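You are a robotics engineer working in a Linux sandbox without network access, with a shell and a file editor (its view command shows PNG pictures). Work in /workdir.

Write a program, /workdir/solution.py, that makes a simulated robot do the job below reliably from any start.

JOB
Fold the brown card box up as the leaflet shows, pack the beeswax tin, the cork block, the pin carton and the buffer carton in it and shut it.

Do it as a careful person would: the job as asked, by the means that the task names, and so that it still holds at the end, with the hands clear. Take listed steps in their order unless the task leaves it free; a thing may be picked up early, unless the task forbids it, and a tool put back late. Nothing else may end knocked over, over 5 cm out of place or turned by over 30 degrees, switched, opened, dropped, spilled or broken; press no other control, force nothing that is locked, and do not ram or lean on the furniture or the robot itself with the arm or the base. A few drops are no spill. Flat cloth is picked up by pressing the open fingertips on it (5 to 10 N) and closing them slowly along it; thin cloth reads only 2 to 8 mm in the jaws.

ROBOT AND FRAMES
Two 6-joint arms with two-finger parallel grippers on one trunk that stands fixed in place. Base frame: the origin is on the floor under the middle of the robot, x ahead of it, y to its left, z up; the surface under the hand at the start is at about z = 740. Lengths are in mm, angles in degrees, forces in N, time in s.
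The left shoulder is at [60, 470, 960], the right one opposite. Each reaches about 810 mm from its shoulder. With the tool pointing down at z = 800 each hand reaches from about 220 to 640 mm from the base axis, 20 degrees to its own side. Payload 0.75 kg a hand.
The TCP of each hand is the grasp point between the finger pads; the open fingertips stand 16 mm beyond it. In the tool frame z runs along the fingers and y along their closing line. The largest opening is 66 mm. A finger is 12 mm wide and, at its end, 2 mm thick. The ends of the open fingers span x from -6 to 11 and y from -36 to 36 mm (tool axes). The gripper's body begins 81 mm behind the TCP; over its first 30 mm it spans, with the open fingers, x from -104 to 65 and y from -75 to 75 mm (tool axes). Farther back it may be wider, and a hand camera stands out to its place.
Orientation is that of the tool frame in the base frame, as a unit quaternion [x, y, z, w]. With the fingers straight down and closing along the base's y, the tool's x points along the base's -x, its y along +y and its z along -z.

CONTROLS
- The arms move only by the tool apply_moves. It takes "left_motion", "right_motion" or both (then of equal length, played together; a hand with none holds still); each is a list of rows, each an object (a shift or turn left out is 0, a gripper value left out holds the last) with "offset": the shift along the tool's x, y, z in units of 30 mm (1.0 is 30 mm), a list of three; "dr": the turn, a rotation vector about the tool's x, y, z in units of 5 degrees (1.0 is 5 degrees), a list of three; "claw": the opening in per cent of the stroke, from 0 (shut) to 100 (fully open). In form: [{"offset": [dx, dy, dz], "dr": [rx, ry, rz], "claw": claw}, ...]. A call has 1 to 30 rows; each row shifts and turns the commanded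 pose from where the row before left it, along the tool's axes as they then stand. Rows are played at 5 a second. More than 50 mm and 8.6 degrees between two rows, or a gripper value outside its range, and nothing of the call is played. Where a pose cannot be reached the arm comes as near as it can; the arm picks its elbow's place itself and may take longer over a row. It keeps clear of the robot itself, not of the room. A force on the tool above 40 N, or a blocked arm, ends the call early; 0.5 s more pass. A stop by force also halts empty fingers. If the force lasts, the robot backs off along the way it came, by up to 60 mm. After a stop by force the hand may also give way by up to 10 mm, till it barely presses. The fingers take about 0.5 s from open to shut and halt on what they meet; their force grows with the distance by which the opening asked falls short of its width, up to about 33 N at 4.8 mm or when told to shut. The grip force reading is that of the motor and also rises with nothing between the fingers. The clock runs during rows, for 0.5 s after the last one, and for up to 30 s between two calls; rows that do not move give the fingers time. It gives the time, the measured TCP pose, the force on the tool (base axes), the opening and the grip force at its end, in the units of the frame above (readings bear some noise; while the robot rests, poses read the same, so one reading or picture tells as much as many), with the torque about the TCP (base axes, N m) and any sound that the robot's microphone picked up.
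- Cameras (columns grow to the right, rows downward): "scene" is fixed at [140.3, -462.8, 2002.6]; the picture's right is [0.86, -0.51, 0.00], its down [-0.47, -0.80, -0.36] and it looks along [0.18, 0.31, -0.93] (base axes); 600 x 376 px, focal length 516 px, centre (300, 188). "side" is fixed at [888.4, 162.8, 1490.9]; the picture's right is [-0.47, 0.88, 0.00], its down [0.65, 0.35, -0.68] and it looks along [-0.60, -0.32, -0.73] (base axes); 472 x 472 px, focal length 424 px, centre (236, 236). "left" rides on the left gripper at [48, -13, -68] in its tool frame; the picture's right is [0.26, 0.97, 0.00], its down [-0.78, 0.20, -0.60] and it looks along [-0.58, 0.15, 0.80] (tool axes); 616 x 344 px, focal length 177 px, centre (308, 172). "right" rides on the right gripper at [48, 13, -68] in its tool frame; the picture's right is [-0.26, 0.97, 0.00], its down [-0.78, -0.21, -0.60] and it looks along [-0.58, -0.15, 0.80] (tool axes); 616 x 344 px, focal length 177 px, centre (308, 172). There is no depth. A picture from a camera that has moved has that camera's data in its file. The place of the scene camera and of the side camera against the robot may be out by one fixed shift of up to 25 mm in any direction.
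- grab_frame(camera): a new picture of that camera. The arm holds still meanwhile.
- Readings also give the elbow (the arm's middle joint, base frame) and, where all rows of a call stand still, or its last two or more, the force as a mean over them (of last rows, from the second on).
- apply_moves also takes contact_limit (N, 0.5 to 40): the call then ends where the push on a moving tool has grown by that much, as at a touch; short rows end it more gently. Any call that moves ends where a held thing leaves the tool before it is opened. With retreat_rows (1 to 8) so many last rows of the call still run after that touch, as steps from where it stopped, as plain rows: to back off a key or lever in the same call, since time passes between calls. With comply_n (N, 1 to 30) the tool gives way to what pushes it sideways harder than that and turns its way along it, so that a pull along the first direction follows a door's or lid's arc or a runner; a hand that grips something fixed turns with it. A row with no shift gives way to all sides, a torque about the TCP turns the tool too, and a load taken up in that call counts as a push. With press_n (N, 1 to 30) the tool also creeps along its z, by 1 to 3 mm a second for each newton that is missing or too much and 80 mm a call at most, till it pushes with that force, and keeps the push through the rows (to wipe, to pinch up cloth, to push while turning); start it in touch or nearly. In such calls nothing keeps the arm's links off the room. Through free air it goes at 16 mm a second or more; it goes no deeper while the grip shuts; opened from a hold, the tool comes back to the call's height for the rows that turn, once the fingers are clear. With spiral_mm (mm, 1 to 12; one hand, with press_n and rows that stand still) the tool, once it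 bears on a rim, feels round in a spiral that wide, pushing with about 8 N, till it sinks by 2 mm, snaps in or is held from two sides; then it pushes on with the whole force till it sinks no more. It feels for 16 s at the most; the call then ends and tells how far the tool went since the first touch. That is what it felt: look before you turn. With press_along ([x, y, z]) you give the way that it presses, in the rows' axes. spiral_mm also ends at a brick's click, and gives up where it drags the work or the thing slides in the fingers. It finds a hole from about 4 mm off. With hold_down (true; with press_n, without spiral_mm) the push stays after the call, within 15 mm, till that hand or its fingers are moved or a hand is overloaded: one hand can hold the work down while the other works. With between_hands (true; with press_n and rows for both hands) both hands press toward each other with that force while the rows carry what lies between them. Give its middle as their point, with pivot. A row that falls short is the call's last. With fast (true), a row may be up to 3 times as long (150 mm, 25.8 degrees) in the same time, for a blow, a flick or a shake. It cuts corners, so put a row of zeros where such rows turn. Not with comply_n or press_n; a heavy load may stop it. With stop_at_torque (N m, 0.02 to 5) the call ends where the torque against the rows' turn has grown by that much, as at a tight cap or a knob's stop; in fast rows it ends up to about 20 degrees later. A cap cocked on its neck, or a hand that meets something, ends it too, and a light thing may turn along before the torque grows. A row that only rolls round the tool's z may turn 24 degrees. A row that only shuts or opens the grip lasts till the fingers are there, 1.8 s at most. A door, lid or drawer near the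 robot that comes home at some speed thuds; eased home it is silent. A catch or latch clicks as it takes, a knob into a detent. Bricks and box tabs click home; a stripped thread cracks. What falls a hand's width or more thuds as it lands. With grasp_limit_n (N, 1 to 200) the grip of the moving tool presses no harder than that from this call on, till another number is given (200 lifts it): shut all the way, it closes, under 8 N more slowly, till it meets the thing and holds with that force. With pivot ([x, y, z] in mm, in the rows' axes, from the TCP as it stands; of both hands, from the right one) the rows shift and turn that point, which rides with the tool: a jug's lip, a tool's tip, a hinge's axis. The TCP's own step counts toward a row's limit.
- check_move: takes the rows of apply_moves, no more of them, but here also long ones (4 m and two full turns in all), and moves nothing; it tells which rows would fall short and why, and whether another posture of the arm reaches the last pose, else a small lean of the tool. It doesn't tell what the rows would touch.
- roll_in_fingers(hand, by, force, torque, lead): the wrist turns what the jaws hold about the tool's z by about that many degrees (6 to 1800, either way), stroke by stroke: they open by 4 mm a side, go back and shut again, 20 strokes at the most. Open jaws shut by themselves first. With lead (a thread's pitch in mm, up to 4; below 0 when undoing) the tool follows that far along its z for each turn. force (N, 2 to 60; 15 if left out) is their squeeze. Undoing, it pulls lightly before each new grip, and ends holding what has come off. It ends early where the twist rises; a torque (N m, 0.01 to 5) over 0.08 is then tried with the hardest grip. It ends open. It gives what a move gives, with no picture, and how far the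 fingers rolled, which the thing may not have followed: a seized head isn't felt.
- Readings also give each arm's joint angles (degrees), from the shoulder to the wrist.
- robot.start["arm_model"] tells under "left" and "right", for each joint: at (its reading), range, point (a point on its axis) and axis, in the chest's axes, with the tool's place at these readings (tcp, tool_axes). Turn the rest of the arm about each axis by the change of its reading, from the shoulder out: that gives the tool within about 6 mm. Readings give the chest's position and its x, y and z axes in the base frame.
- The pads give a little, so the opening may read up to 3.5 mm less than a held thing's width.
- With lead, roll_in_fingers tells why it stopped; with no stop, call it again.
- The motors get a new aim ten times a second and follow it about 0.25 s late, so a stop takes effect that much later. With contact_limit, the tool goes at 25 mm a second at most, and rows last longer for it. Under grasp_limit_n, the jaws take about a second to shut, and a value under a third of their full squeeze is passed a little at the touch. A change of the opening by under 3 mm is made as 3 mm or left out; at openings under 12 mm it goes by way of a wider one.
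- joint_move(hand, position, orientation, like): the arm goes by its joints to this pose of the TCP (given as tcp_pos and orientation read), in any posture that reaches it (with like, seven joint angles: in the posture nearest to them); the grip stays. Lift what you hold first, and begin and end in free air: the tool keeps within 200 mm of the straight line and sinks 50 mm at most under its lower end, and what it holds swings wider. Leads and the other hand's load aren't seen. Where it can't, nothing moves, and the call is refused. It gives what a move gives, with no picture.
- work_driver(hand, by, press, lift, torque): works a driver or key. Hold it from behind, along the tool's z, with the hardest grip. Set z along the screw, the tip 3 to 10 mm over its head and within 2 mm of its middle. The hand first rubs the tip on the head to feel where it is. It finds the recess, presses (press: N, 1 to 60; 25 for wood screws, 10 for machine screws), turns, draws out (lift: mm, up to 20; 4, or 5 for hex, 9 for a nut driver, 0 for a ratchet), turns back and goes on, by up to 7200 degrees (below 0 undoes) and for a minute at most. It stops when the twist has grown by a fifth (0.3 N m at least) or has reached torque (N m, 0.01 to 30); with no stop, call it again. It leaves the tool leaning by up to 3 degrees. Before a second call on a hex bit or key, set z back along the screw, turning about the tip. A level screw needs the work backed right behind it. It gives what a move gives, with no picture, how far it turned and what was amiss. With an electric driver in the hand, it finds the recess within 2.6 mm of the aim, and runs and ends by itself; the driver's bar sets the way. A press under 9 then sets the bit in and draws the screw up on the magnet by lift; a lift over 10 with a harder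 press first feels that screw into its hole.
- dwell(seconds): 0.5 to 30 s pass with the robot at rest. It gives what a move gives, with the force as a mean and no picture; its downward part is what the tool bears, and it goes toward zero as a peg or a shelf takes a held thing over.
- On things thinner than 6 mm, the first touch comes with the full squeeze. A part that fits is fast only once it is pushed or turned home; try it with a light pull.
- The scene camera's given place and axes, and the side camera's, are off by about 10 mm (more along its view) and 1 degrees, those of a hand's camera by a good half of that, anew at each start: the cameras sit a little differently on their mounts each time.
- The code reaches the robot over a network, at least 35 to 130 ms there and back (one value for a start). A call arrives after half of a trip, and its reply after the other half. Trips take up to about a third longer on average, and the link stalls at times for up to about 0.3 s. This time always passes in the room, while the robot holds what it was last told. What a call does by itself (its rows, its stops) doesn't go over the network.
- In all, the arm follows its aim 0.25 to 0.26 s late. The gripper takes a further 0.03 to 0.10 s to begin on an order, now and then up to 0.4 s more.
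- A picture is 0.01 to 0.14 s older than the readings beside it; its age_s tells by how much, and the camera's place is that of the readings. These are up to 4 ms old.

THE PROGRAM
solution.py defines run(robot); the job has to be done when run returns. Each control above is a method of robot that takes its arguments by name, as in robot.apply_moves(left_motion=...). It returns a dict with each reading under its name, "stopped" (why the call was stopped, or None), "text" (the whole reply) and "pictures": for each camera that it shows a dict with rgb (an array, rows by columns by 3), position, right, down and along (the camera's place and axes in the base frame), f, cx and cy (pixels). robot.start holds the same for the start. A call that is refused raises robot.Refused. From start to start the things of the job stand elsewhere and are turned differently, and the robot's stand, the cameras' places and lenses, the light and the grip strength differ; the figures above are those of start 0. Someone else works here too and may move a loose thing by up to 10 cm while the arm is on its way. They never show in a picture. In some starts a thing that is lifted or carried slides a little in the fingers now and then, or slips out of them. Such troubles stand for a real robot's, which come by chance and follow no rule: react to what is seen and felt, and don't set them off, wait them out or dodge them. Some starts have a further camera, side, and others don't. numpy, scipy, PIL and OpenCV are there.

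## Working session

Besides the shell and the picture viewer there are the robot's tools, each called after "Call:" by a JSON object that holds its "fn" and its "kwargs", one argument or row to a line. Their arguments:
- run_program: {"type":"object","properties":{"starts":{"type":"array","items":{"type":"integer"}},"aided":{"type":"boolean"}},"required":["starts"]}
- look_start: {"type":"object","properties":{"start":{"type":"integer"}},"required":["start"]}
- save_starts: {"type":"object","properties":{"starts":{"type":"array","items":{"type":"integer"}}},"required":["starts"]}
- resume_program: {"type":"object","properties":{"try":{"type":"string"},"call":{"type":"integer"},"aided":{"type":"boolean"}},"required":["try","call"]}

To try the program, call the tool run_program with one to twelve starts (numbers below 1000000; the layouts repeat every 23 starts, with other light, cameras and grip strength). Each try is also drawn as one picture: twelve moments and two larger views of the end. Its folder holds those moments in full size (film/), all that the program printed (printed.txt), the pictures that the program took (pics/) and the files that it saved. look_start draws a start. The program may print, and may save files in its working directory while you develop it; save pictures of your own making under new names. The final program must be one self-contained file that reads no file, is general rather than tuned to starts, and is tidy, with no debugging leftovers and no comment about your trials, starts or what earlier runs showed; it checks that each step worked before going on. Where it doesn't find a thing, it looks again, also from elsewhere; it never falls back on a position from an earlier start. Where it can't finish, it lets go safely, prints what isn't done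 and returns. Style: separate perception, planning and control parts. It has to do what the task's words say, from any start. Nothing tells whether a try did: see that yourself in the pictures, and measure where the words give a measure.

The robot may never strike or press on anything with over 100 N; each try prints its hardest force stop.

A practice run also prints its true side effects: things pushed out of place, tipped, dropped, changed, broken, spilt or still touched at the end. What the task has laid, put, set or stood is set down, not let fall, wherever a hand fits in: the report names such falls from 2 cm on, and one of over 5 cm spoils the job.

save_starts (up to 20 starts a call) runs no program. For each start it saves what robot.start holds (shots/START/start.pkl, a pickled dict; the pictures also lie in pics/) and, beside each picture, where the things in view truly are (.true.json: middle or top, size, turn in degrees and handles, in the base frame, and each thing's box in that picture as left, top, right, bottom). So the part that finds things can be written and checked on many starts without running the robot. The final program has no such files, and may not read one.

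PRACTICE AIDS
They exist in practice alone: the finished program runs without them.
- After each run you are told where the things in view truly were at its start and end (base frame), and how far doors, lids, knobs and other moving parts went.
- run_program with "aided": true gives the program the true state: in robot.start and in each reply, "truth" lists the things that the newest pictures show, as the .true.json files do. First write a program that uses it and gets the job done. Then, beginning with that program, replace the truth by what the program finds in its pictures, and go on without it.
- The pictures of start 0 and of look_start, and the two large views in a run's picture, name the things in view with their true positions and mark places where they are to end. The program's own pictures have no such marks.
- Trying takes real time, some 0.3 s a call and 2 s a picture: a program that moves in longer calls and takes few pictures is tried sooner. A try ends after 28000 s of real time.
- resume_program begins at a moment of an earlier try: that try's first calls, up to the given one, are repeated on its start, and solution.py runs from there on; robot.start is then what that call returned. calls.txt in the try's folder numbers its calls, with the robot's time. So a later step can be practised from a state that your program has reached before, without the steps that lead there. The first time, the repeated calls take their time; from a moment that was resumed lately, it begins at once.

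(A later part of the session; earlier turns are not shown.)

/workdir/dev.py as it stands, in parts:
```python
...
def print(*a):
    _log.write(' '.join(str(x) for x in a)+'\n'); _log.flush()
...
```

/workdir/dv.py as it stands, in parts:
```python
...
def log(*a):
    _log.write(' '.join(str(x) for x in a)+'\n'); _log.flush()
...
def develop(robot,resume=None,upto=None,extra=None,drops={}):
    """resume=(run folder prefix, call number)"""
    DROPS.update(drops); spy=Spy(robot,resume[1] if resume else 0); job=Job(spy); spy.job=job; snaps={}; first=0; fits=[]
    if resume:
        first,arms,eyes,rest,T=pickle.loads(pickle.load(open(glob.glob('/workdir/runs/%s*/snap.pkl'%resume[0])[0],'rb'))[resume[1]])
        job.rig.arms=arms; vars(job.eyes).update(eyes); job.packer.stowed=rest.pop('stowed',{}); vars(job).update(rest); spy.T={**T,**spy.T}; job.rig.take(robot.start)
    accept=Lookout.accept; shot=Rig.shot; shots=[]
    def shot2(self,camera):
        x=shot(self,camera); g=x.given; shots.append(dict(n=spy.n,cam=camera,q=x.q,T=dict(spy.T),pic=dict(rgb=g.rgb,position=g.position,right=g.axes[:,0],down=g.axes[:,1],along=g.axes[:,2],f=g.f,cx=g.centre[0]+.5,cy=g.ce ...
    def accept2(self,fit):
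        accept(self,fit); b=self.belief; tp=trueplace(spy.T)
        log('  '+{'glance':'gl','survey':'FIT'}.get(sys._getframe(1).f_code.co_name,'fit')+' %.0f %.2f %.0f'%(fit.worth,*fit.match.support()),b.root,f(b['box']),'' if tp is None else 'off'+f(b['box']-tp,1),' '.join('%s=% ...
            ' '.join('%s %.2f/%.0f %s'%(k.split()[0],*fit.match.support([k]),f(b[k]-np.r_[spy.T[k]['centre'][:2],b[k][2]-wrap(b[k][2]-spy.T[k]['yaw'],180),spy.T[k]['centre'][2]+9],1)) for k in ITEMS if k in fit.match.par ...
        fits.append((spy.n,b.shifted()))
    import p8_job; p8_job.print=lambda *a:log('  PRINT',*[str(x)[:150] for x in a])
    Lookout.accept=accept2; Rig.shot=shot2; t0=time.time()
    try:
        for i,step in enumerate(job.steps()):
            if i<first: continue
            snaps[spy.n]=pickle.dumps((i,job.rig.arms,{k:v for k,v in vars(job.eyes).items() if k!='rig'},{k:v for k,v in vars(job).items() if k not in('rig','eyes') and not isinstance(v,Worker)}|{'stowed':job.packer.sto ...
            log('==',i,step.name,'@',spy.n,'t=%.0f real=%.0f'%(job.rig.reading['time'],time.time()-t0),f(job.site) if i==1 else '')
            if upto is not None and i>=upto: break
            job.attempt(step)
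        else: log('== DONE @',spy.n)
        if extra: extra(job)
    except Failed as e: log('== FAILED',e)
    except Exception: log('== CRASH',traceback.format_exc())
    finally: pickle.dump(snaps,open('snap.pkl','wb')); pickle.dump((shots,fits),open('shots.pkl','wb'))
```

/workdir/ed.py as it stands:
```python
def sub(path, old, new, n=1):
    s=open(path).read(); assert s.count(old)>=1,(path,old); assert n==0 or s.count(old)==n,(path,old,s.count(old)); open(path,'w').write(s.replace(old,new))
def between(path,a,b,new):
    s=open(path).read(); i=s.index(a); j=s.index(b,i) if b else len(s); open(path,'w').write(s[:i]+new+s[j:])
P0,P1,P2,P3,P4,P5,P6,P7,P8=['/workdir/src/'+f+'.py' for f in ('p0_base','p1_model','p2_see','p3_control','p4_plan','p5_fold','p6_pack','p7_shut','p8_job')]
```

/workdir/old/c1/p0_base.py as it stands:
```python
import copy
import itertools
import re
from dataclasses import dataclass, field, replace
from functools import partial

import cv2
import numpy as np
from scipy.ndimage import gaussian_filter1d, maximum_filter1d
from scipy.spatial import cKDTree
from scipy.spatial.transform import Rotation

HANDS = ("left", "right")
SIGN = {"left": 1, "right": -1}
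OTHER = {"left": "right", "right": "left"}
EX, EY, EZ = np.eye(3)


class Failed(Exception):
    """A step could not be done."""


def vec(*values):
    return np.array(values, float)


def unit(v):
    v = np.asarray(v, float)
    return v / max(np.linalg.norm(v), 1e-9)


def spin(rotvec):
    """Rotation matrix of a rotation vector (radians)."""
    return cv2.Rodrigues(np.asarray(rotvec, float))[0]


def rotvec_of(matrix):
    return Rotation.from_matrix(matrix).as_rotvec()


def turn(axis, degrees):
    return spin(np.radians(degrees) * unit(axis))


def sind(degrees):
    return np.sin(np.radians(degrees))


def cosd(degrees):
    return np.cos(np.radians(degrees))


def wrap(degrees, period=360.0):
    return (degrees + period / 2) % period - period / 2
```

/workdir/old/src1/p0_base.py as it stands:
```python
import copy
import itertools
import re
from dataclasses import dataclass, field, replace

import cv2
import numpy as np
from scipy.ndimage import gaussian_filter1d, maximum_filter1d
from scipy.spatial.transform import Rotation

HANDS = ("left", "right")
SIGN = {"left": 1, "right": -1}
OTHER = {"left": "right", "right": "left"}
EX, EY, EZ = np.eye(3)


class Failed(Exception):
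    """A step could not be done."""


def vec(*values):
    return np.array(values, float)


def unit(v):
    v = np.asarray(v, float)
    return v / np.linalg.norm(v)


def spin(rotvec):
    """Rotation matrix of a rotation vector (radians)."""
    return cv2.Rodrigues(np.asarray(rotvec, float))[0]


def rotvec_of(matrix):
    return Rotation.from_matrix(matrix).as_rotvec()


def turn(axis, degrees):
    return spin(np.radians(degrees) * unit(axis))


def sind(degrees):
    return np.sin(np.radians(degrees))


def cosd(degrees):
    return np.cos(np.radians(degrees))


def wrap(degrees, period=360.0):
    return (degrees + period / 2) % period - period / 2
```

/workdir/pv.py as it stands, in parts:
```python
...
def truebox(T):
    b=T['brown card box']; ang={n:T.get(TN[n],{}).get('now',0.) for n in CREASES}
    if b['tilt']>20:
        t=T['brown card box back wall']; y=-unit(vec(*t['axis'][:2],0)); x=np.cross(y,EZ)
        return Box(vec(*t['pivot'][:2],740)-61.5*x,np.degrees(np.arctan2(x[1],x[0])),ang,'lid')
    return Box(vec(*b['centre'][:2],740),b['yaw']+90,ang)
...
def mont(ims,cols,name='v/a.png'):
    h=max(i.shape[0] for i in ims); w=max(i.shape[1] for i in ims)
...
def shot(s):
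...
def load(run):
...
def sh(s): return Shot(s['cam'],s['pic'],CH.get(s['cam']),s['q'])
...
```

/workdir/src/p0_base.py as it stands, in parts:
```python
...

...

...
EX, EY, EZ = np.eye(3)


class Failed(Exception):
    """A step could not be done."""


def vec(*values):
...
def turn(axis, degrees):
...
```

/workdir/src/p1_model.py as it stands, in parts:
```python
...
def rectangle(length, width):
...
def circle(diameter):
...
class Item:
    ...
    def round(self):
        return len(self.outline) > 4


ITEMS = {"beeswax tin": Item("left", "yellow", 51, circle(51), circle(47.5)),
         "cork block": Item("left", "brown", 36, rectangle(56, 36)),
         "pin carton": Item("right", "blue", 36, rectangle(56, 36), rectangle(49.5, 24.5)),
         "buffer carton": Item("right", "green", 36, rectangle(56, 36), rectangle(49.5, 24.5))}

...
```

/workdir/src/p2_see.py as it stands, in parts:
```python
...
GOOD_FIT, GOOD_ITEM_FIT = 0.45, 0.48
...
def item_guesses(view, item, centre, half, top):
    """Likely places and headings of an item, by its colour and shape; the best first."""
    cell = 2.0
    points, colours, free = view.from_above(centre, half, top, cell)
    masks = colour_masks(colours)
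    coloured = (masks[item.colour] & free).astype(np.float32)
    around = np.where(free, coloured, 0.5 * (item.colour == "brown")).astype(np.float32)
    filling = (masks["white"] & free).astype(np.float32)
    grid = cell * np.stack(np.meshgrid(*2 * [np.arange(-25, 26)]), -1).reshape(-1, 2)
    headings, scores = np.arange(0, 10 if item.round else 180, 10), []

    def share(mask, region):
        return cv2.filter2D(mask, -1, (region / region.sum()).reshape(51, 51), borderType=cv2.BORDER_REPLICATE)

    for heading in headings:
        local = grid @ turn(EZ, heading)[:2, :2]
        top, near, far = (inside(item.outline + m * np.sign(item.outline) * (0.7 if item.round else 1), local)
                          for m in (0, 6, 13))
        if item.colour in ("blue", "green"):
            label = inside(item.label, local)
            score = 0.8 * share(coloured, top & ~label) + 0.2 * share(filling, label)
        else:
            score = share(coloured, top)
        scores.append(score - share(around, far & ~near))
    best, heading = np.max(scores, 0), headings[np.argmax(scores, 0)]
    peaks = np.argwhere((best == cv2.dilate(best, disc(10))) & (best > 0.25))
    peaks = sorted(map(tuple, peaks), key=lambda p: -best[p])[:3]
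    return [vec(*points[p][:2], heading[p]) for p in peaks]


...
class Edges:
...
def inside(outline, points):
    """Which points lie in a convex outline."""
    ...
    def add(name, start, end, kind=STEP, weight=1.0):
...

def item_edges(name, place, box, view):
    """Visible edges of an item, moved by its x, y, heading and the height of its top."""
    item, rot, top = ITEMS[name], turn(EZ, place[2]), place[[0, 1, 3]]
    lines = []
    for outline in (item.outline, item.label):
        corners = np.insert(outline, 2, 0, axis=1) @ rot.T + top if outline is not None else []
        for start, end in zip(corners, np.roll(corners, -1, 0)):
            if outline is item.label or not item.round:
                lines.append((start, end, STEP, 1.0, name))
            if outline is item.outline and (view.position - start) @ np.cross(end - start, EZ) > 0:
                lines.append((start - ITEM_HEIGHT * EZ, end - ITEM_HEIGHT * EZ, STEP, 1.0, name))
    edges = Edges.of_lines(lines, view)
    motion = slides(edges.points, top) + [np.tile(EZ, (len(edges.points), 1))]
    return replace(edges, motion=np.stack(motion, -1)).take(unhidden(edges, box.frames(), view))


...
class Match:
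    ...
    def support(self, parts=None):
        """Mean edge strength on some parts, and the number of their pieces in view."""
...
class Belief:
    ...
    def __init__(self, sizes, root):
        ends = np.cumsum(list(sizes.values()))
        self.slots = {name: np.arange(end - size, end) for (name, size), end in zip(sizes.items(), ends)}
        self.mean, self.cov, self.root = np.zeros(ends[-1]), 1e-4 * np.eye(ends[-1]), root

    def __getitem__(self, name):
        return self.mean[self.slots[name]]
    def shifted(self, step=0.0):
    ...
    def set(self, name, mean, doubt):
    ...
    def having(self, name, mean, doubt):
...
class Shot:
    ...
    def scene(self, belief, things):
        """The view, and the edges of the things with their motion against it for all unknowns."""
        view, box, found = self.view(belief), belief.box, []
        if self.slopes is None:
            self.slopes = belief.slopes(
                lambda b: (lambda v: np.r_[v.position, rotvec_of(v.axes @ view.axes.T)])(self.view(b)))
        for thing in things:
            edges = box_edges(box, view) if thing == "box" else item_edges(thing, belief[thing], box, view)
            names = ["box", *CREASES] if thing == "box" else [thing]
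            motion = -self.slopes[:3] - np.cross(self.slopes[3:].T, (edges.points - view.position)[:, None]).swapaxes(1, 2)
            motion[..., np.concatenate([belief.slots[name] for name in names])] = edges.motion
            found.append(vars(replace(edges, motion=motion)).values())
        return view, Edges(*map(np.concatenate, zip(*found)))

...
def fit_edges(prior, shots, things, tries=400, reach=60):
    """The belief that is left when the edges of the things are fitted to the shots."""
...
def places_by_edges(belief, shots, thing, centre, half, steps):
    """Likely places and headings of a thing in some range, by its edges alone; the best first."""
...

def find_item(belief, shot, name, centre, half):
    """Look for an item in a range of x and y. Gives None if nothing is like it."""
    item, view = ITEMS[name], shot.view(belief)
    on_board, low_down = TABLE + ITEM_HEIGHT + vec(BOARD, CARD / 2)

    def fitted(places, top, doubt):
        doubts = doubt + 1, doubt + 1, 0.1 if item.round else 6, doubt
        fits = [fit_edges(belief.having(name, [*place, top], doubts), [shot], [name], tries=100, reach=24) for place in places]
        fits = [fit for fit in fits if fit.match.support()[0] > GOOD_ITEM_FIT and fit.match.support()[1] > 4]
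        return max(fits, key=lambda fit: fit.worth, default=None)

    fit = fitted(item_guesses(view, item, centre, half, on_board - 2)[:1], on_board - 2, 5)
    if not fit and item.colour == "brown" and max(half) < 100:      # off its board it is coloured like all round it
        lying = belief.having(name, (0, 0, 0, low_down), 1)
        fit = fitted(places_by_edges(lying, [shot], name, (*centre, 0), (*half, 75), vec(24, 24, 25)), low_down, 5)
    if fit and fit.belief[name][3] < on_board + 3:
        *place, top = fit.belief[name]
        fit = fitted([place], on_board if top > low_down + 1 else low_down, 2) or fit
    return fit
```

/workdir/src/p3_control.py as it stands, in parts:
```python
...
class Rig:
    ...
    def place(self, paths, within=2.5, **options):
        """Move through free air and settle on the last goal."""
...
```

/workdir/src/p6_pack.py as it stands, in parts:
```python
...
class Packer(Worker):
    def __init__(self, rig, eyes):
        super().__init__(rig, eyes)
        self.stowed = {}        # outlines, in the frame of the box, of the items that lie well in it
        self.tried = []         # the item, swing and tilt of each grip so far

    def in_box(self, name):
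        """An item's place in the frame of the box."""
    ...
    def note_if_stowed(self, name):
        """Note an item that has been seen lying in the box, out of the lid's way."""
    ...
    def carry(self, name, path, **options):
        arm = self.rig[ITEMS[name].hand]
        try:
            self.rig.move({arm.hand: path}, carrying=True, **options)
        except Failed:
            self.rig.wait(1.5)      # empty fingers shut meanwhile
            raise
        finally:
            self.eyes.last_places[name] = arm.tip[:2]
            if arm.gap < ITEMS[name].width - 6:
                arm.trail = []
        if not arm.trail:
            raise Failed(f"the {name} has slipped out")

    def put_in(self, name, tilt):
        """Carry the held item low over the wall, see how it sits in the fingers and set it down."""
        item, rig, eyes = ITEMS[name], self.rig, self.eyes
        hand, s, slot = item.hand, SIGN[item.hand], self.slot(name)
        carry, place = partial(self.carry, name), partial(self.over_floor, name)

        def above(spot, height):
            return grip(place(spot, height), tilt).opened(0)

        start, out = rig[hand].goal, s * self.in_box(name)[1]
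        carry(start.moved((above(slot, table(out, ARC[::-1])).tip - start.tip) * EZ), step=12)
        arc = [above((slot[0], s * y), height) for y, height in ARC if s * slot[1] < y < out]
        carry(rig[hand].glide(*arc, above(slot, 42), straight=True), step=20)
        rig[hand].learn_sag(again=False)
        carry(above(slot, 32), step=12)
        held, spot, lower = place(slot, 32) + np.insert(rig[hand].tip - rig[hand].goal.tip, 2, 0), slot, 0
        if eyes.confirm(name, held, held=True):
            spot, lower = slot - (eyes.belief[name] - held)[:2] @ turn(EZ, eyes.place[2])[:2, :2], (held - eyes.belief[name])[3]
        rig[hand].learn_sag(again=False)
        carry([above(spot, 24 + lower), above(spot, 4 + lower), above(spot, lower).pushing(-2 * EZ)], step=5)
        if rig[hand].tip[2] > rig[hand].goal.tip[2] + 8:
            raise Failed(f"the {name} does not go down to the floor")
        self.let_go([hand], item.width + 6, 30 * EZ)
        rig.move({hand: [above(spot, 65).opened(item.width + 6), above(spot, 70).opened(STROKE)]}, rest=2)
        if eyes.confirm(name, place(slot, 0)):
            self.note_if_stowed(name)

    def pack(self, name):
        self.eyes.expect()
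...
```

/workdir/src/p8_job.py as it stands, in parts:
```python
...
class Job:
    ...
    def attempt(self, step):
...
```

```bash
cd /workdir && cut -c1-200 runs/092_start44/log.txt | grep -v "get_clear\|let_go\|lift:\|hover:\|hand_shot" | head -110
```

```text
== 16 pack the beeswax tin @ 307 t=942 real=0 
#308 approach:37 L(-20.0,106.5,113.0) e(0.0,0.0,-0.0) P(2,-4,0) w29.9 R(-18.1,-106.1,112.7) e(1.9,0.4,-0.3) P(1,2,0) w28.9  | box=279,-38,1 LS=89 RS=89 LFE=90 RFE=90 LBE=87 RBE=88 FW=89 WT=84 IW=95 BW
  gl 168 0.72 357 base (279,-38,1) off(-0.3,-0.4,0.1) LBE=87(+0) RBE=88(+1) BW=43(-24) FLAP=61(-1) LW=100(+0) RW=96(+1) 
#311 pinch:50 L(-19.7,107.3,66.5) e(0.0,1.1,-1.5) P(-1,0,-1) w29.9 R(-19.6,-107.5,67.4) e(0.0,-0.7,-0.6) P(0,0,-2) w28.9  |  
#312 pinch:51 L(-21.4,105.5,28.9) e(-1.7,-0.7,0.9) P(0,0,-2) w29.9 R(-19.5,-105.9,28.2) e(0.1,0.9,0.2) P(0,0,-2) w28.9  | BW=41 
#313 take_hold:55 L(-21.4,107.1,28.0) e(-1.7,0.9,-0.0) P(0,-4,-8) w2.0 R(-19.5,-106.6,27.8) e(0.2,0.2,-0.2) P(1,2,-8) w2.0  | box=280,-38,1 
#314 drag:130 L(45.6,104.5,28.6) e(-1.7,0.5,0.6) P(3,-5,-2) w2.0 R(43.9,-110.2,27.6) e(0.7,-1.3,-0.4) P(3,3,-1) w2.0  | box=345,-40,0 
  FIT 147 0.75 293 base (346,-41,-0) off(-0.2,-0.6,-0.0) LBE=88(+1) RBE=88(+1) BW=42(+1) FLAP=59(-3) LW=99(-0) RW=97(+1) 
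#319 locate:228 L(-16.2,329.8,221.4) e(-0.4,-0.8,1.4) P(-2,2,-1) w64.3  |  
#320 spot:210 pic left |  
  fit 3 0.54 11 base (346,-41,-0) off(-0.2,-0.6,-0.0)  beeswax 0.54/11 (2.5,-2.6,87.0,-0.5)
#321 close_in:91 L(32.2,265.8,43.8) e(0.5,-2.3,-0.7) P(0,1,-1) w64.3  |  
#322 spot:210 pic left |  
  fit 6 0.78 12 base (346,-41,-0) off(-0.1,-0.6,-0.0)  beeswax 0.78/12 (3.2,0.0,87.0,-1.4)
#323 pick_up:104 L(43.9,269.6,15.5) e(0.7,0.2,1.9) P(2,-1,-2) w64.3  |  
#324 take_hold:55 L(46.6,269.8,15.2) e(3.4,0.4,1.6) P(1,-1,-0) w49.0  | beeswax=386,229,759/y-87 
#325 carry:114 L(43.2,270.6,51.1) e(0.0,1.2,0.1) P(0,1,2) w49.0  | beeswax=383,231,795/y-87/t1 
  PRINT DROP beeswax tin 0.3
#328 carry:114 L(26.8,232.7,50.6) e(23.7,172.7,-0.4) P(2,-1,-0)  | beeswax=372,189,758/y-120 the held thing left the tool
#329 carry:116  |  
  PRINT Interrupted: the held thing left the tool
  FIT 146 0.76 288 base (346,-41,0) off(-0.0,-0.6,0.0) LBE=88(+1) RBE=88(+1) BW=42(+1) FLAP=59(-2) LW=99(-0) RW=97(+1) 
#339 locate:228 L(-17.8,233.0,169.6) e(0.4,0.6,-0.4) P(-3,3,0)  |  
#340 spot:210 pic left |  
  fit 3 0.53 12 base (346,-41,0) off(0.0,-0.6,0.0)  beeswax 0.53/12 (2.4,-0.2,-60.0,-0.5)
#341 close_in:91 L(23.5,238.3,43.4) e(-2.2,0.4,-1.1) P(-1,-1,-2)  |  
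#342 spot:210 pic left |  
  fit 7 0.77 14 base (346,-41,0) off(0.0,-0.6,0.0)  beeswax 0.77/14 (2.1,-3.4,-60.0,-1.2)
#343 pick_up:104 L(31.0,222.6,14.7) e(2.3,-1.6,0.9) P(2,-2,-2)  |  
#344 take_hold:55 L(31.0,221.0,14.3) e(2.3,-3.3,0.5) P(3,-1,-1) w49.3  | beeswax=374,190,758/y-120 
#345 carry:114 L(30.9,221.9,53.9) e(2.2,-2.4,2.9) P(-1,1,3) w49.3  | beeswax=374,191,798/y-119 
  PRINT DROP beeswax tin 0.75
#348 carry:114 L(4.5,90.5,70.8) e(1.4,30.5,19.8) P(2,-3,-1)  | beeswax=350,9,752/y138/t180 the held thing left the tool
#349 carry:116  |  
  PRINT Interrupted: the held thing left the tool
  FIT 145 0.76 287 base (346,-41,0) off(-0.0,-0.7,0.0) LBE=88(+1) RBE=88(+1) BW=42(+1) FLAP=58(-3) LW=99(-0) RW=97(+1) 
#359 locate:228 L(-40.6,90.2,169.0) e(-0.2,-0.2,-1.0) P(2,-3,0)  |  
#360 spot:210 pic left |  
#361 locate:228 L(-14.8,329.9,221.2) e(1.1,-0.9,1.2) P(-2,2,-0)  |  
#362 spot:210 pic left |  
#363 locate:228 L(-42.9,151.1,169.6) e(-2.6,0.7,-0.4) P(1,-3,1)  |  
#364 spot:210 pic left |  
#365 locate:228 L(-40.0,31.2,167.7) e(0.4,0.8,-2.3) P(1,-3,1)  |  
#366 spot:210 pic left |  
#367 locate:228 L(-64.6,199.3,219.8) e(1.3,-1.4,-0.2) P(-1,4,-0)  |  
#368 spot:210 pic left |  
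#369 locate:228 L(-76.9,459.2,222.5) e(-1.0,-1.5,2.5) P(-1,1,-2)  |  
#370 spot:210 pic left |  
#371 locate:228 L(83.2,372.6,216.1) e(-0.9,1.9,-3.9) P(2,-1,-1)  |  
#372 spot:210 pic left |  
#373 locate:228 L(43.0,211.3,219.6) e(-1.1,0.6,-0.4) P(2,-3,0)  |  
#374 spot:210 pic left |  
#375 locate:228 L(-43.4,40.1,170.6) e(1.6,0.1,0.6) P(2,-5,1)  |  
#376 spot:210 pic left |  
#377 locate:228 L(-42.1,199.1,170.8) e(2.8,-0.9,0.8) P(-2,4,1)  |  
#378 spot:210 pic left |  
  PRINT Interrupted: the beeswax tin cannot be found
  FIT 142 0.75 285 base (346,-41,-0) off(-0.1,-0.6,-0.0) LBE=88(+1) RBE=89(+1) BW=42(+1) FLAP=59(-2) LW=99(-0) RW=97(+1) 
#386 locate:228 L(-40.9,91.4,169.9) e(-0.6,1.2,-0.1) P(2,-3,1)  |  
#387 spot:210 pic left |  
#388 locate:228 L(-14.2,330.0,221.8) e(1.7,-0.6,1.8) P(-2,2,0)  |  
#389 spot:210 pic left |  
#390 locate:228 L(-41.3,150.9,168.5) e(-1.0,0.6,-1.5) P(2,-3,0)  |  
#391 spot:210 pic left |  
#392 locate:228 L(-42.0,29.6,168.6) e(-1.7,-0.7,-1.4) P(2,-5,0)  |  
#393 spot:210 pic left |  
#394 locate:228 L(-64.0,199.7,222.2) e(1.9,-0.9,2.2) P(-1,4,-0)  |  
#395 spot:210 pic left |  
#396 locate:228 L(-76.5,459.9,221.0) e(-0.5,-0.7,1.0) P(-2,0,-0)  |  
#397 spot:210 pic left |  
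#398 locate:228 L(82.7,371.7,219.2) e(-1.4,1.0,-0.8) P(2,-1,1)  |  
#399 spot:210 pic left |  
#400 locate:228 L(43.5,209.4,218.5) e(-0.5,-1.2,-1.5) P(1,-3,2)  |  
#401 spot:210 pic left |  
#402 locate:228 L(-45.7,40.7,170.4) e(-0.7,0.7,0.4) P(1,-5,1)  |  
#403 spot:210 pic left |  
#404 locate:228 L(-42.8,199.7,171.3) e(2.3,-0.2,1.3) P(-2,3,0)  |  
#405 spot:210 pic left |  
  PRINT Interrupted: the beeswax tin cannot be found
  FIT 145 0.76 288 base (346,-41,0) off(-0.1,-0.7,0.0) LBE=88(+1) RBE=89(+1) BW=42(+1) FLAP=58(-3) LW=99(-0) RW=97(+1) 
#413 locate:228 L(-41.1,89.9,168.3) e(-0.9,-0.5,-1.7) P(2,-4,0)  |  
#414 spot:210 pic left |  
#415 locate:228 L(-14.6,330.4,221.2) e(1.2,-0.3,1.2) P(-2,2,-1)  |  
#416 spot:210 pic left |  
#417 locate:228 L(-41.7,152.8,168.1) e(-1.5,2.4,-1.9) P(1,-3,-0)  |  
#418 spot:210 pic left |  
#419 locate:228 L(-41.0,29.9,168.3) e(-0.8,-0.5,-1.7) P(2,-5,2)  |  
#420 spot:210 pic left |  
#421 locate:228 L(-64.9,199.4,223.1) e(0.9,-1.4,3.1) P(-2,4,-0)  |  
#422 spot:210 pic left |  
#423 locate:228 L(-75.5,459.2,223.0) e(0.2,-1.5,3.0) P(-2,2,0)  |  
#424 spot:210 pic left |  
#425 locate:228 L(84.1,373.2,218.6) e(-0.2,2.5,-1.4) P(3,-2,1)  |  
#426 spot:210 pic left |  
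#427 locate:228 L(42.9,210.7,220.0) e(-1.4,-0.0,0.0) P(3,-3,1)  |  
#428 spot:210 pic left |  
#429 locate:228 L(-44.9,40.4,167.3) e(0.1,0.4,-2.7) P(1,-5,0)  |  
#430 spot:210 pic left |  
#431 locate:228 L(-43.9,198.6,169.1) e(1.0,-1.5,-0.9) P(-2,4,-0)  |  
#432 spot:210 pic left |  
  PRINT Interrupted: the beeswax tin cannot be found
  FIT 146 0.76 285 base (346,-41,0) off(-0.1,-0.6,0.1) LBE=88(+1) RBE=88(+1) BW=42(+1) FLAP=58(-3) LW=99(-0) RW=97(+1) 
#440 locate:228 L(-39.9,90.1,170.2) e(0.3,-0.2,0.2) P(1,-4,0)  |  
#441 spot:210 pic left |  
#442 locate:228 L(-14.1,330.1,221.4) e(1.5,-0.6,1.4) P(-2,3,0)  |  
#443 spot:210 pic left |  
#444 locate:228 L(-42.0,149.6,169.7) e(-1.8,-0.7,-0.3) P(1,-3,0)  |  
#445 spot:210 pic left |  
#446 locate:228 L(-40.8,31.5,168.8) e(-0.5,1.2,-1.2) P(2,-5,-0)  |  
#447 spot:210 pic left |  
```

```bash
cd /workdir && python3 - <<'E'
from pv import *
S,F=load('092')
mont([S[n]['pic']['rgb'][...,::-1].copy() for n in (360,366,342,340)],2)
E
```

```text
(no output)
```

View /workdir/v/a.png

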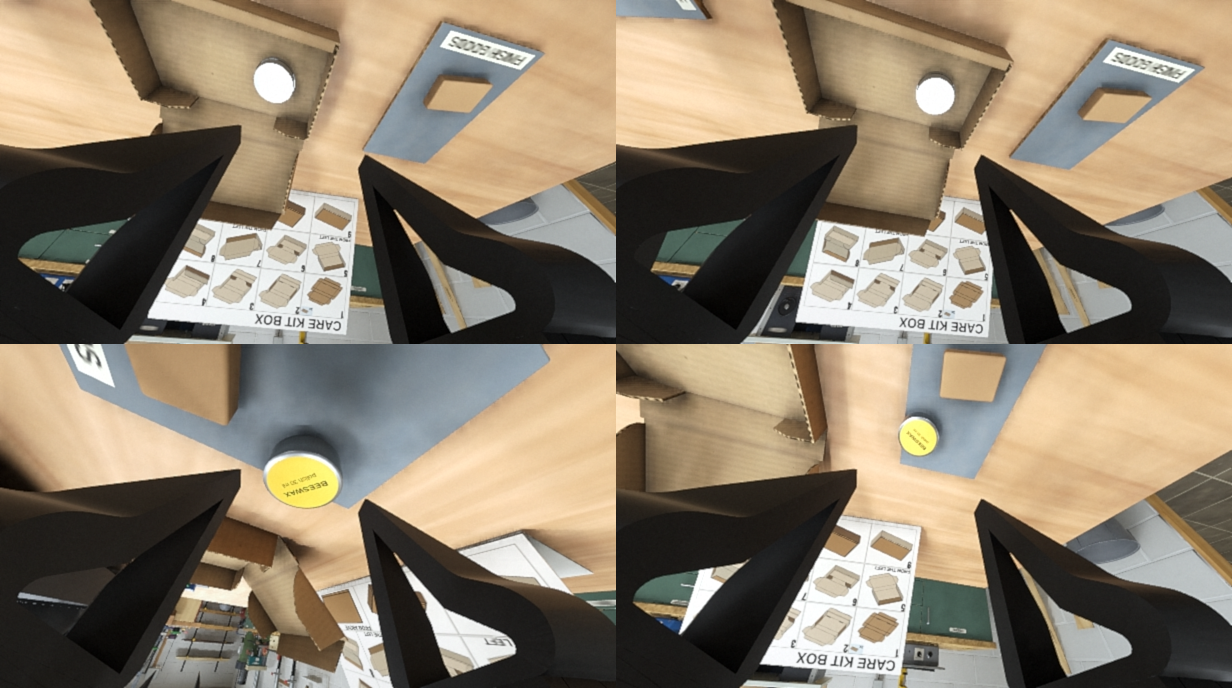

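```bash
cd /workdir && python3 - <<'E'
from ed import *
sub(P1,'''        return len(self.outline) > 4

''','''        return len(self.outline) > 4

    def overturned(self):
        """The item as it looks from below: bare metal, or without its label."""
        return replace(self, colour="white") if self.round else replace(self, label=None)

''')
sub(P2,'''def item_edges(name, place, box, view):
    """Visible edges of an item, moved by its x, y, heading and the height of its top."""
    item, rot, top = ITEMS[name], turn(EZ, place[2]), place[[0, 1, 3]]
''','''def item_edges(name, item, place, box, view):
    """Visible edges of an item, moved by its x, y, heading and the height of its top."""
    rot, top = turn(EZ, place[2]), place[[0, 1, 3]]
''')
sub(P2,"item_edges(thing, belief[thing], box, view)","item_edges(thing, belief.items[thing], belief[thing], box, view)")
sub(P2,'''1e-4 * np.eye(ends[-1]), root
''','''1e-4 * np.eye(ends[-1]), root
        self.items = ITEMS      # as they look, the way up they lie
''')
sub(P2,'''        if item.colour in ("blue", "green"):
''','''        if item.label is not None and not item.round:
''')
between(P2,'''def find_item(belief''','''    if fit and fit.belief[name][3] < on_board + 3:''','''def find_item(belief, shot, name, centre, half):
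    """Look for an item in a range of x and y; in a small one also for a fallen item. Gives None if nothing is like it."""
    view, on_board, low_down = shot.view(belief), *(TABLE + ITEM_HEIGHT + vec(BOARD, CARD / 2))
    belief, item = belief.shifted(), ITEMS[name]

    def fitted(places, top, doubt):
        doubts = doubt + 1, doubt + 1, 0.1 if item.round else 6, doubt
        fits = [fit_edges(belief.having(name, [*place, top], doubts), [shot], [name], tries=100, reach=24) for place in places]
        fits = [fit for fit in fits if fit.match.support()[0] > GOOD_ITEM_FIT and fit.match.support()[1] > 4]
        return max(fits, key=lambda fit: fit.worth, default=None)

    def by_colour(look):
        belief.items = belief.items | {name: look}
        return fitted(item_guesses(view, look, centre, half, on_board - 2)[:1], on_board - 2, 5)

    def by_edges():
        """Off its board a brown item is coloured like all round it."""
        lying = belief.having(name, (0, 0, 0, low_down), 1)
        return fitted(places_by_edges(lying, [shot], name, (*centre, 0), (*half, 75), vec(24, 24, 25)), low_down, 5)

    fit = by_colour(item)
    if not fit and max(half) < 100:
        fit = by_edges() if item.colour == "brown" else by_colour(item.overturned())
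''')
sub(P6,'''        self.tried = []         # the item, swing and tilt of each grip so far
''','''        self.tried = []         # the item, swing and tilt of each grip so far
        self.fallen = set()     # items that have not been set down where they lie
''')
sub(P6,'''        if not arm.trail:
            raise Failed(f"the {name} has slipped out")
''','''        if not arm.trail:
            raise Failed(f"the {name} has slipped out")
''')
sub(P6,'''                arm.trail = []
''','''                arm.trail = []
                self.fallen.add(name)
''')
sub(P6,'''        self.note_if_stowed(name)
        if name not in self.stowed:
''','''        if name not in self.fallen:
            self.note_if_stowed(name)
        self.fallen.discard(name)
        if name not in self.stowed:
''')
sub('dv.py','''            job.attempt(step)
''','''            try: job.attempt(step)
            except Failed as e:
                if not drops: raise
                log('== FAILED',e)
''')
sub('dv.py',"vars(job.eyes).update(eyes);","vars(job.eyes).update(eyes); vars(job.eyes.belief).setdefault('items',ITEMS);")
E
sed -i 's/^    return {s\[.n.\]:s for s in shots},fits/    for _,b in fits: vars(b).setdefault("items",ITEMS)\n&/' pv.py
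cat t14.py | head -30; python3 - <<'E'
from pv import *
S,F=load('092')
for n in (340,342,360,364,366,376,378):
    b=[b for k,b in F if k<n][-1]; t=S[n]['T']['beeswax tin']; t0=time.time()
    f=find_item(b,sh(S[n]),'beeswax tin',vec(*t['centre'][:2])+[10,20],(75,75))
    print(n,f and (f.belief['beeswax tin']-[*t['centre'][:2],0,t['centre'][2]+9],f.belief.items['beeswax tin'].colour,np.round(f.match.support(),2).tolist()),'%.1f'%(time.time()-t0))
E
```

```text
# item finder on all saved locate/pick pictures
from pv import *
import time
for r in sys.argv[1:]:
  for d in sorted(glob.glob('runs/%s*'%r)):
    S,F=load(d[5:]); L=open(d+'/log.txt').read().split('\n'); o=[]
    for i,l in enumerate(L):
        m=re.match(r'#(\d+) spot:\d+ pic',l)
        if not m: continue
    step=None
    ns=[]
    txt=open(d+'/log.txt').read()
    for m in re.finditer(r'#(\d+) (locate|pick_up):\d+ [^\n]*\n(?:#\d+ spot[^\n]*\n)?  fit [^\n]*?  (beeswax|cork|pin|buffer) ',txt):
        n=int(m[1])+1; name=[k for k in ITEMS if k.startswith(m[3])][0]
        if n not in S: continue
        b=[b for k,b in F if k<n][-1]; T=S[n]['T'].get(name); old=[b for k,b in F if k==n][0][name]
        t=time.time(); fit=find_item(b,sh(S[n]),name,old[:2]+(9,-7),(90,90))
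        if not fit: o.append('%s %s NONE'%(m[3][:4],m[2][0])); continue
        p=fit.belief[name]; o.append('%s%s %.2f/%.0f z%+.1f d%.1f'%(m[3][:2],m[2][0].upper(),*fit.match.support(),p[3]-T['centre'][2]-9,np.linalg.norm(p[:2]-old[:2])))
    if o: print(d[5:],' | '.join(o))
340 (array([ 3.5, -0.1,  0. , -0.7]), 'yellow', [0.5, 12.23]) 0.1
342 (array([ 2.1, -3.4, -0. , -1.2]), 'yellow', [0.77, 13.77]) 0.1
360 (array([-3.2,  0.4,  0. ,  6. ]), 'white', [0.65, 13.14]) 0.1
364 (array([-3.7,  1.8, -0. ,  6. ]), 'white', [0.67, 14.21]) 0.1
366 (array([-3.1, -0.7, -0. ,  6. ]), 'white', [0.65, 12.43]) 0.1
376 (array([-3.1, -0.9,  0. ,  6. ]), 'white', [0.63, 11.79]) 0.1
378 (array([-3.1,  2.5, -0. ,  5.6]), 'white', [0.69, 15.71]) 0.1
```

```bash
cd /workdir && cat > t17.py <<'E'
from pv import *
import p2_see
p2_see.GOOD_ITEM_FIT=0.2
C=[]
for d in sorted(glob.glob('runs/088_*')+glob.glob('runs/09[02]_*')):
    S,F=load(d[5:]); name=None
    for l in open(d+'/log.txt'):
        m=re.match(r'== \d+ pack the (\w+ \w+)',l)
        if m: name=m[1]
        m=re.match(r'#(\d+) spot',l)
        if m and int(m[1]) in S and name in S[int(m[1])]['T']:
            n=int(m[1]); C.append((d[5:],n,name,[b for k,b in F if k<n][-1],sh(S[n]),S[n]['T']))
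def test(name,tilt=0,only=None):
    o=[]
    for r,n,nm,b,s,T in C:
        t=T[nm]
        if nm!=name or abs(t['tilt']-tilt)>20 or (only and n not in only): continue
        f=find_item(b,s,name,vec(*t['centre'][:2])+[10,20],(75,75))
        o.append((f.match.support()[0],f.belief[name][3]-t['centre'][2]-9,np.linalg.norm(f.belief[name][:2]-t['centre'][:2]-b['box'][:2]+truebox(T).origin[:2])) if f else (0,0,0))
    o=np.array(o); print(name,'support',np.sort(o[:,0]*100).round().astype(int),'z %.1f+-%.1f xy %.1f'%(o[:,1].mean(),o[:,1].std(),np.median(o[:,2])))
if __name__=='__main__':
    for name in ITEMS: test(name)
    tin=ITEMS['beeswax tin']
    for lab,out in ((47.5,49),(47,51),(46.5,51),(48.5,51),(51,51)):
        tin.label,tin.outline=circle(lab),circle(out); print(lab,out,end=' '); test('beeswax tin')
    for lab,out in ((47.5,51),(49,51),(50,51),(51,51)):
        tin.label,tin.outline=circle(lab),circle(out); print(lab,out,end=' '); test('beeswax tin',180,(360,364,366,376,378))
E
python3 t17.py
```

```text
beeswax tin support [50 54 54 55 55 57 57 61 62 63 64 65 73 75 76 77 77 77 77 77 77 77 77 78 78] z -1.2+-0.8 xy 3.6
cork block support [48 60 65 65 67 67 68 68 68 69 69 69 69 70 70 70 71 71 71 71 71 73] z -0.5+-0.6 xy 2.8
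pin carton support [64 64 68 70 70 72 72 73 73 74 74 74 76 76 76 76 77 77 77 78 78 78 78 78 81 81 81 81 81 81] z -0.3+-0.5 xy 1.2
buffer carton support [50 55 57 59 61 62 63 63 64 65 65 65 68 69 69 70 70 71 72 73 76 76 76 79 79] z -0.1+-1.6 xy 2.9
47.5 49 beeswax tin support [54 57 57 57 57 57 60 62 63 64 65 69 74 75 76 77 77 77 77 77 77 77 78 78 78] z -1.2+-0.8 xy 3.7
47 51 beeswax tin support [54 55 55 55 56 57 57 61 63 63 65 65 75 76 77 77 77 78 78 78 78 78 78 78 78] z -1.0+-0.7 xy 3.1
46.5 51 beeswax tin support [54 56 56 56 57 57 58 61 62 63 65 66 76 76 77 77 78 78 78 78 78 78 78 78 78] z -0.7+-0.6 xy 3.0
48.5 51 beeswax tin support [46 51 51 51 53 54 57 60 60 61 63 64 74 74 75 76 76 76 77 77 77 77 77 77 78] z -1.8+-1.6 xy 4.2
51 51 beeswax tin support [37 38 39 39 39 40 41 54 57 57 59 62 74 76 76 77 77 77 78 78 78 78 78 78 78] z -5.0+-3.9 xy 7.6
47.5 51 beeswax tin support [63 65 65 67 69] z 5.9+-0.1 xy 3.4
49 51 beeswax tin support [66 66 67 68 69] z 5.5+-0.2 xy 2.8
50 51 beeswax tin support [66 66 67 67 67] z 5.2+-0.2 xy 2.4
51 51 beeswax tin support [61 63 63 64 65] z 4.9+-0.2 xy 2.0
```

```bash
cd /workdir && python3 - <<'E'
from ed import *
sub(P1,'replace(self, colour="white") if','replace(self, colour="white", label=self.outline) if')
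sub(P1,'circle(47.5)','circle(46)')
sub(P2,'''        *place, top = fit.belief[name]
        fit = fitted([place], on_board if top > low_down + 1 else low_down, 2) or fit
''','''        fit = fitted([(*fit.belief[name][:3], top) for top in (on_board, low_down)], 1.5) or fit
''')
sub(P2,'''    def fitted(places, top, doubt):
        doubts = doubt + 1, doubt + 1, 0.1 if item.round else 6, doubt
        fits = [fit_edges(belief.having(name, [*place, top], doubts), [shot], [name], tries=100, reach=24) for place in places]
''','''    def fitted(places, doubt):
        doubts = 6, 6, 0.1 if item.round else 6, doubt
        fits = [fit_edges(belief.having(name, place, doubts), [shot], [name], tries=100, reach=24) for place in places]
''')
sub(P2,'''fitted(item_guesses(view, look, centre, half, on_board - 2)[:1], on_board - 2, 5)''','''fitted([(*place, on_board - 2) for place in item_guesses(view, look, centre, half, on_board - 2)[:1]], 5)''')
sub(P2,'''        return fitted(places_by_edges(lying, [shot], name, (*centre, 0), (*half, 75), vec(24, 24, 25)), low_down, 5)
''','''        places = places_by_edges(lying, [shot], name, (*centre, 0), (*half, 75), vec(24, 24, 25))
        return fitted([(*place, low_down) for place in places], 5)
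''')
E
cat > t18.py <<'E'
from t17 import *
for name in ITEMS: test(name)
test('beeswax tin',180,(360,364,366,376,378))
b=ITEMS['buffer carton']
for L,W in ((48,23.5),(51,25.5),(47,24.5),(49.5,22.5)):
    b.label=rectangle(L,W); print(L,W,end=' '); test('buffer carton')
E
python3 t18.py; grep -h "cork\|buffer\|pin c\|beeswax" shots/0/pics/*scene.true.json | head -0; python3 -c "
from pv import *
S,T=shot(0)
for k in ITEMS: print(k,T[k])"
```

```text
beeswax tin support [54 57 57 57 58 59 62 63 63 65 66 67 73 76 77 77 78 78 78 78 78 78 78 78 78] z -1.7+-2.9 xy 2.9
cork block support [48 60 65 66 67 68 68 68 68 68 68 69 70 70 70 71 71 71 71 71 72 73] z -1.3+-2.4 xy 2.7
pin carton support [64 64 68 70 70 72 72 73 73 74 74 75 76 76 76 76 77 77 77 78 78 78 78 78 81 81 81 81 81 81] z -0.2+-0.4 xy 1.2
buffer carton support [50 60 62 62 64 65 65 66 67 68 68 69 70 72 73 73 73 73 73 74 76 76 76 77 79] z -2.1+-2.8 xy 2.9
beeswax tin support [66 68 69 71 71] z -1.6+-0.0 xy 0.9
48 23.5 buffer carton support [49 62 63 64 64 64 65 66 68 70 70 71 72 72 74 74 74 74 76 76 77 79 79 80 82] z -0.4+-2.2 xy 2.5
51 25.5 buffer carton support [55 55 61 64 65 66 66 68 68 70 71 71 71 72 72 72 72 72 72 72 72 74 74 76 76] z -1.9+-2.7 xy 3.1
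47 24.5 buffer carton support [51 52 63 63 64 65 65 67 67 68 69 70 70 70 72 72 74 74 75 75 76 76 78 80 80] z -0.7+-2.3 xy 2.7
49.5 22.5 buffer carton support [47 60 62 63 64 64 64 65 65 67 67 69 70 71 73 74 74 75 75 75 76 76 76 77 80] z -0.6+-2.1 xy 2.2
beeswax tin {'name': 'beeswax tin', 'centre': [407.0, 185.0, 758.0], 'size': [51.0, 51.0, 18.0], 'yaw': -88.0, 'tilt': 0, 'foot_top_z': [749.0, 767.0], 'box': [330, 136, 353, 159]}
cork block {'name': 'cork block', 'centre': [324.0, 183.0, 758.0], 'size': [56.0, 36.0, 18.0], 'yaw': -80.0, 'tilt': 0, 'foot_top_z': [749.0, 767.0], 'box': [339, 100, 371, 122]}
pin carton {'name': 'pin carton', 'centre': [322.0, -381.0, 758.0], 'size': [56.0, 36.0, 18.0], 'yaw': 95.0, 'tilt': 0, 'foot_top_z': [749.0, 767.0], 'box': [0, 2, 28, 36]}
buffer carton {'name': 'buffer carton', 'centre': [404.0, -366.0, 758.0], 'size': [56.0, 36.0, 18.0], 'yaw': 106.0, 'tilt': 0, 'foot_top_z': [749.0, 767.0], 'box': [1, 67, 67, 94]}
```

```bash
cd /workdir && python3 - <<'E'
from ed import *
sub(P2,'''        fit = fitted([(*fit.belief[name][:3], top) for top in (on_board, low_down)], 1.5) or fit
''','''        *place, top = fit.belief[name]
        in_box = inside(PANELS["base"].outline, (vec(*place[:2], TABLE)[None] - belief.box.origin) @ belief.box.rot)[0]
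        fit = fitted([(*place, low_down if in_box or top < low_down + 1 else on_board)], 2) or fit
''')
sub(P2,"doubts = 6, 6, 0.1","doubts = doubt + 1, doubt + 1, 0.1")
E
cat > t18.py <<'E'
from t17 import *
for name in ITEMS: test(name)
test('beeswax tin',180,(360,364,366,376,378))
b=ITEMS['buffer carton']
for L,W in ((48.5,23),(48,23.5)):
  for k in ('buffer carton','pin carton'):
    ITEMS[k].label=rectangle(L,W); print(L,W,end=' '); test(k)
E
python3 t18.py
```

```text
beeswax tin support [54 56 57 57 57 57 57 62 63 63 65 66 76 76 77 78 78 78 78 78 78 78 78 78 78] z -0.5+-0.4 xy 2.5
cork block support [48 60 65 65 67 67 68 68 68 69 69 69 69 70 70 70 71 71 71 71 71 73] z -0.5+-0.6 xy 2.8
pin carton support [64 64 68 70 70 72 72 73 73 74 74 74 76 76 76 76 77 77 77 78 78 78 78 78 81 81 81 81 81 81] z -0.3+-0.5 xy 1.2
buffer carton support [50 55 57 59 61 62 63 63 64 65 65 65 68 69 70 70 71 72 73 74 76 76 76 79 79] z -0.5+-0.6 xy 2.3
beeswax tin support [66 68 69 70 71] z -1.5+-0.0 xy 0.6
48.5 23 buffer carton support [49 62 62 64 64 65 65 65 66 66 68 70 71 72 72 74 75 76 76 77 77 78 79 79 82] z -0.1+-0.5 xy 2.2
48.5 23 pin carton support [64 64 68 70 70 71 72 72 72 73 73 74 76 76 77 77 77 77 77 78 78 78 78 78 81 81 81 81 81 82] z -0.0+-0.4 xy 1.3
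48 23.5 buffer carton support [50 62 63 63 64 64 64 65 65 68 70 71 72 72 74 74 74 76 76 77 77 79 79 80 82] z -0.2+-0.5 xy 1.9
48 23.5 pin carton support [64 64 68 70 70 71 72 72 72 72 73 74 76 76 76 77 77 77 77 77 78 78 78 78 81 81 81 81 81 81] z -0.1+-0.4 xy 1.3
```

```bash
cd /workdir && sed -i 's/rectangle(49.5, 24.5)/rectangle(48.5, 23.5)/' src/p1_model.py && cat > P <<'E'
#!/bin/bash
# P RUN : short packing log
cut -c1-${2:-170} runs/$1*/log.txt | grep -v "get_clear\|let_go\|lift:\|hover:\|hand_shot\|  FIT\|  gl \| pic \|approach\|pinch\|drag" | sed 's/base ([^)]*) off([^)]*)//; s/ P([^)]*)//' | awk '/locate:/{n++;next} {if(n)printf "[%d looks] ",n; n=0; print}'
E
chmod +x P; ./R "resume=('090_start44',307),drops={'beeswax tin':[(20,.75)],'cork block':[(20,.3),(20,.75)],'pin carton':[(12,1),(20,.62)],'buffer carton':[(20,.45),(20,.9)]}"
```

```text
(no output)
```

Call:
{"fn": "resume_program", "kwargs": {
  "try": "090_start44",
  "call": 307,
  "aided": true
}}

```text
start 44: the program ran to its end; ended at 1984 s after 483 calls; force stops 0; side effects: care pads was dropped, not set down; beeswax tin was let fall 3 cm into its place; buffer carton was let fall 5 cm into its place; picture: runs/093_start44/film.png
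truly, at the start (base frame, mm): brown card box middle [281.0, -66.0, 741.0], turned -70.0 degrees; beeswax tin middle [384.0, 229.0, 758.0], turned -87.0 degrees; brown card box inside top [283.0, -65.0, 743.0], turned -70.0 degrees; cork block middle [301.0, 225.0, 758.0], turned -79.0 degrees; pin carton middle [313.0, -396.0, 758.0], turned -172.0 degrees; buffer carton middle [295.0, -315.0, 758.0], turned -161.0 degrees; brown card box left back ear middle [316.0, 83.0, 741.0], turned to 0.0 degrees (shut 90.0, open 0.0); brown card box left lid wing middle [396.0, 101.0, 741.0], turned to 0.0 degrees (shut 90.0, open 0.0); brown card box back wall middle [360.0, -37.0, 741.0], turned to -0.0 degrees (shut 90.0, open 0.0); brown card box lid middle [433.0, -11.0, 741.0], turned to -0.0 degrees (shut 90.0, open 0.0); brown card box left side middle [238.0, 55.0, 741.0], turned to 0.0 degrees (shut 90.0, open 0.0); brown card box lid flap middle [502.0, 14.0, 741.0], turned to 0.0 degrees (shut 90.0, open 0.0); finish goods board middle [336.0, 227.0, 744.0], turned -87.0 degrees; brown card box right side middle [325.0, -186.0, 741.0], turned to 0.0 degrees (shut 90.0, open 0.0); brown card box right back ear middle [402.0, -158.0, 741.0], turned to 0.0 degrees (shut 90.0, open 0.0); brown card box left front ear middle [158.0, 26.0, 741.0], turned to -0.0 degrees (shut 90.0, open 0.0)
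truly, at the end (base frame, mm): brown card box middle [346.0, -44.0, 741.0], turned -87.0 degrees; beeswax tin middle [344.0, 146.0, 749.0], turned -164.0 degrees; cork block middle [303.0, 159.0, 764.0], turned -94.0 degrees; pin carton middle [382.0, -50.0, 752.0], turned 94.0 degrees; buffer carton middle [337.0, -106.0, 752.0], turned -86.0 degrees; brown card box right lid wing middle [357.0, -144.0, 766.0], turned to 95.1 degrees (shut 90.0, open 0.0); brown card box right side middle [353.0, -151.0, 763.0], turned to 89.7 degrees (shut 90.0, open 0.0); brown card box left lid wing middle [346.0, 56.0, 766.0], turned to 99.0 degrees (shut 90.0, open 0.0); brown card box left side middle [340.0, 62.0, 763.0], turned to 89.7 degrees (shut 90.0, open 0.0); brown card box lid middle [353.0, -44.0, 782.0], turned to 95.2 degrees (shut 90.0, open 0.0); brown card box wall top middle [288.0, -48.0, 785.0], turned to 84.3 degrees (shut 90.0, open 0.0); brown card box back wall middle [409.0, -41.0, 763.0], turned to 87.3 degrees (shut 90.0, open 0.0); brown card box inner wall middle [292.0, -47.0, 764.0], turned to 94.7 degrees (shut 90.0, open 0.0); brown card box lid flap middle [296.0, -47.0, 762.0], turned to 84.3 degrees (shut 90.0, open 0.0); brown card box front wall middle [285.0, -48.0, 763.0], turned to 89.3 degrees (shut 90.0, open 0.0); finish goods board middle [337.0, 235.0, 744.0], turned -89.0 degrees
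truly, parts that move: brown card box left back ear turns from 90 (shut) to 0 (open) degrees: 0 at the start, 0 to 90.9 on the way, 89.3 at the end; brown card box left lid wing turns from 90 (shut) to 0 (open) degrees: 0 at the start, 0 to 99.6 on the way, 99 at the end; brown card box back wall turns from 90 (shut) to 0 (open) degrees: -0 at the start, -0 to 90.6 on the way, 87.3 at the end; brown card box lid turns from 90 (shut) to 0 (open) degrees: -0 at the start, -0 to 95.2 on the way, 95.2 at the end; brown card box left side turns from 90 (shut) to 0 (open) degrees: 0 at the start, 0 to 89.7 on the way, 89.7 at the end; brown card box lid flap turns from 90 (shut) to 0 (open) degrees: 0 at the start, 0 to 111.9 on the way, 84.3 at the end; brown card box right side turns from 90 (shut) to 0 (open) degrees: 0 at the start, 0 to 89.7 on the way, 89.7 at the end; brown card box right back ear turns from 90 (shut) to 0 (open) degrees: 0 at the start, 0 to 90.9 on the way, 89.3 at the end
```

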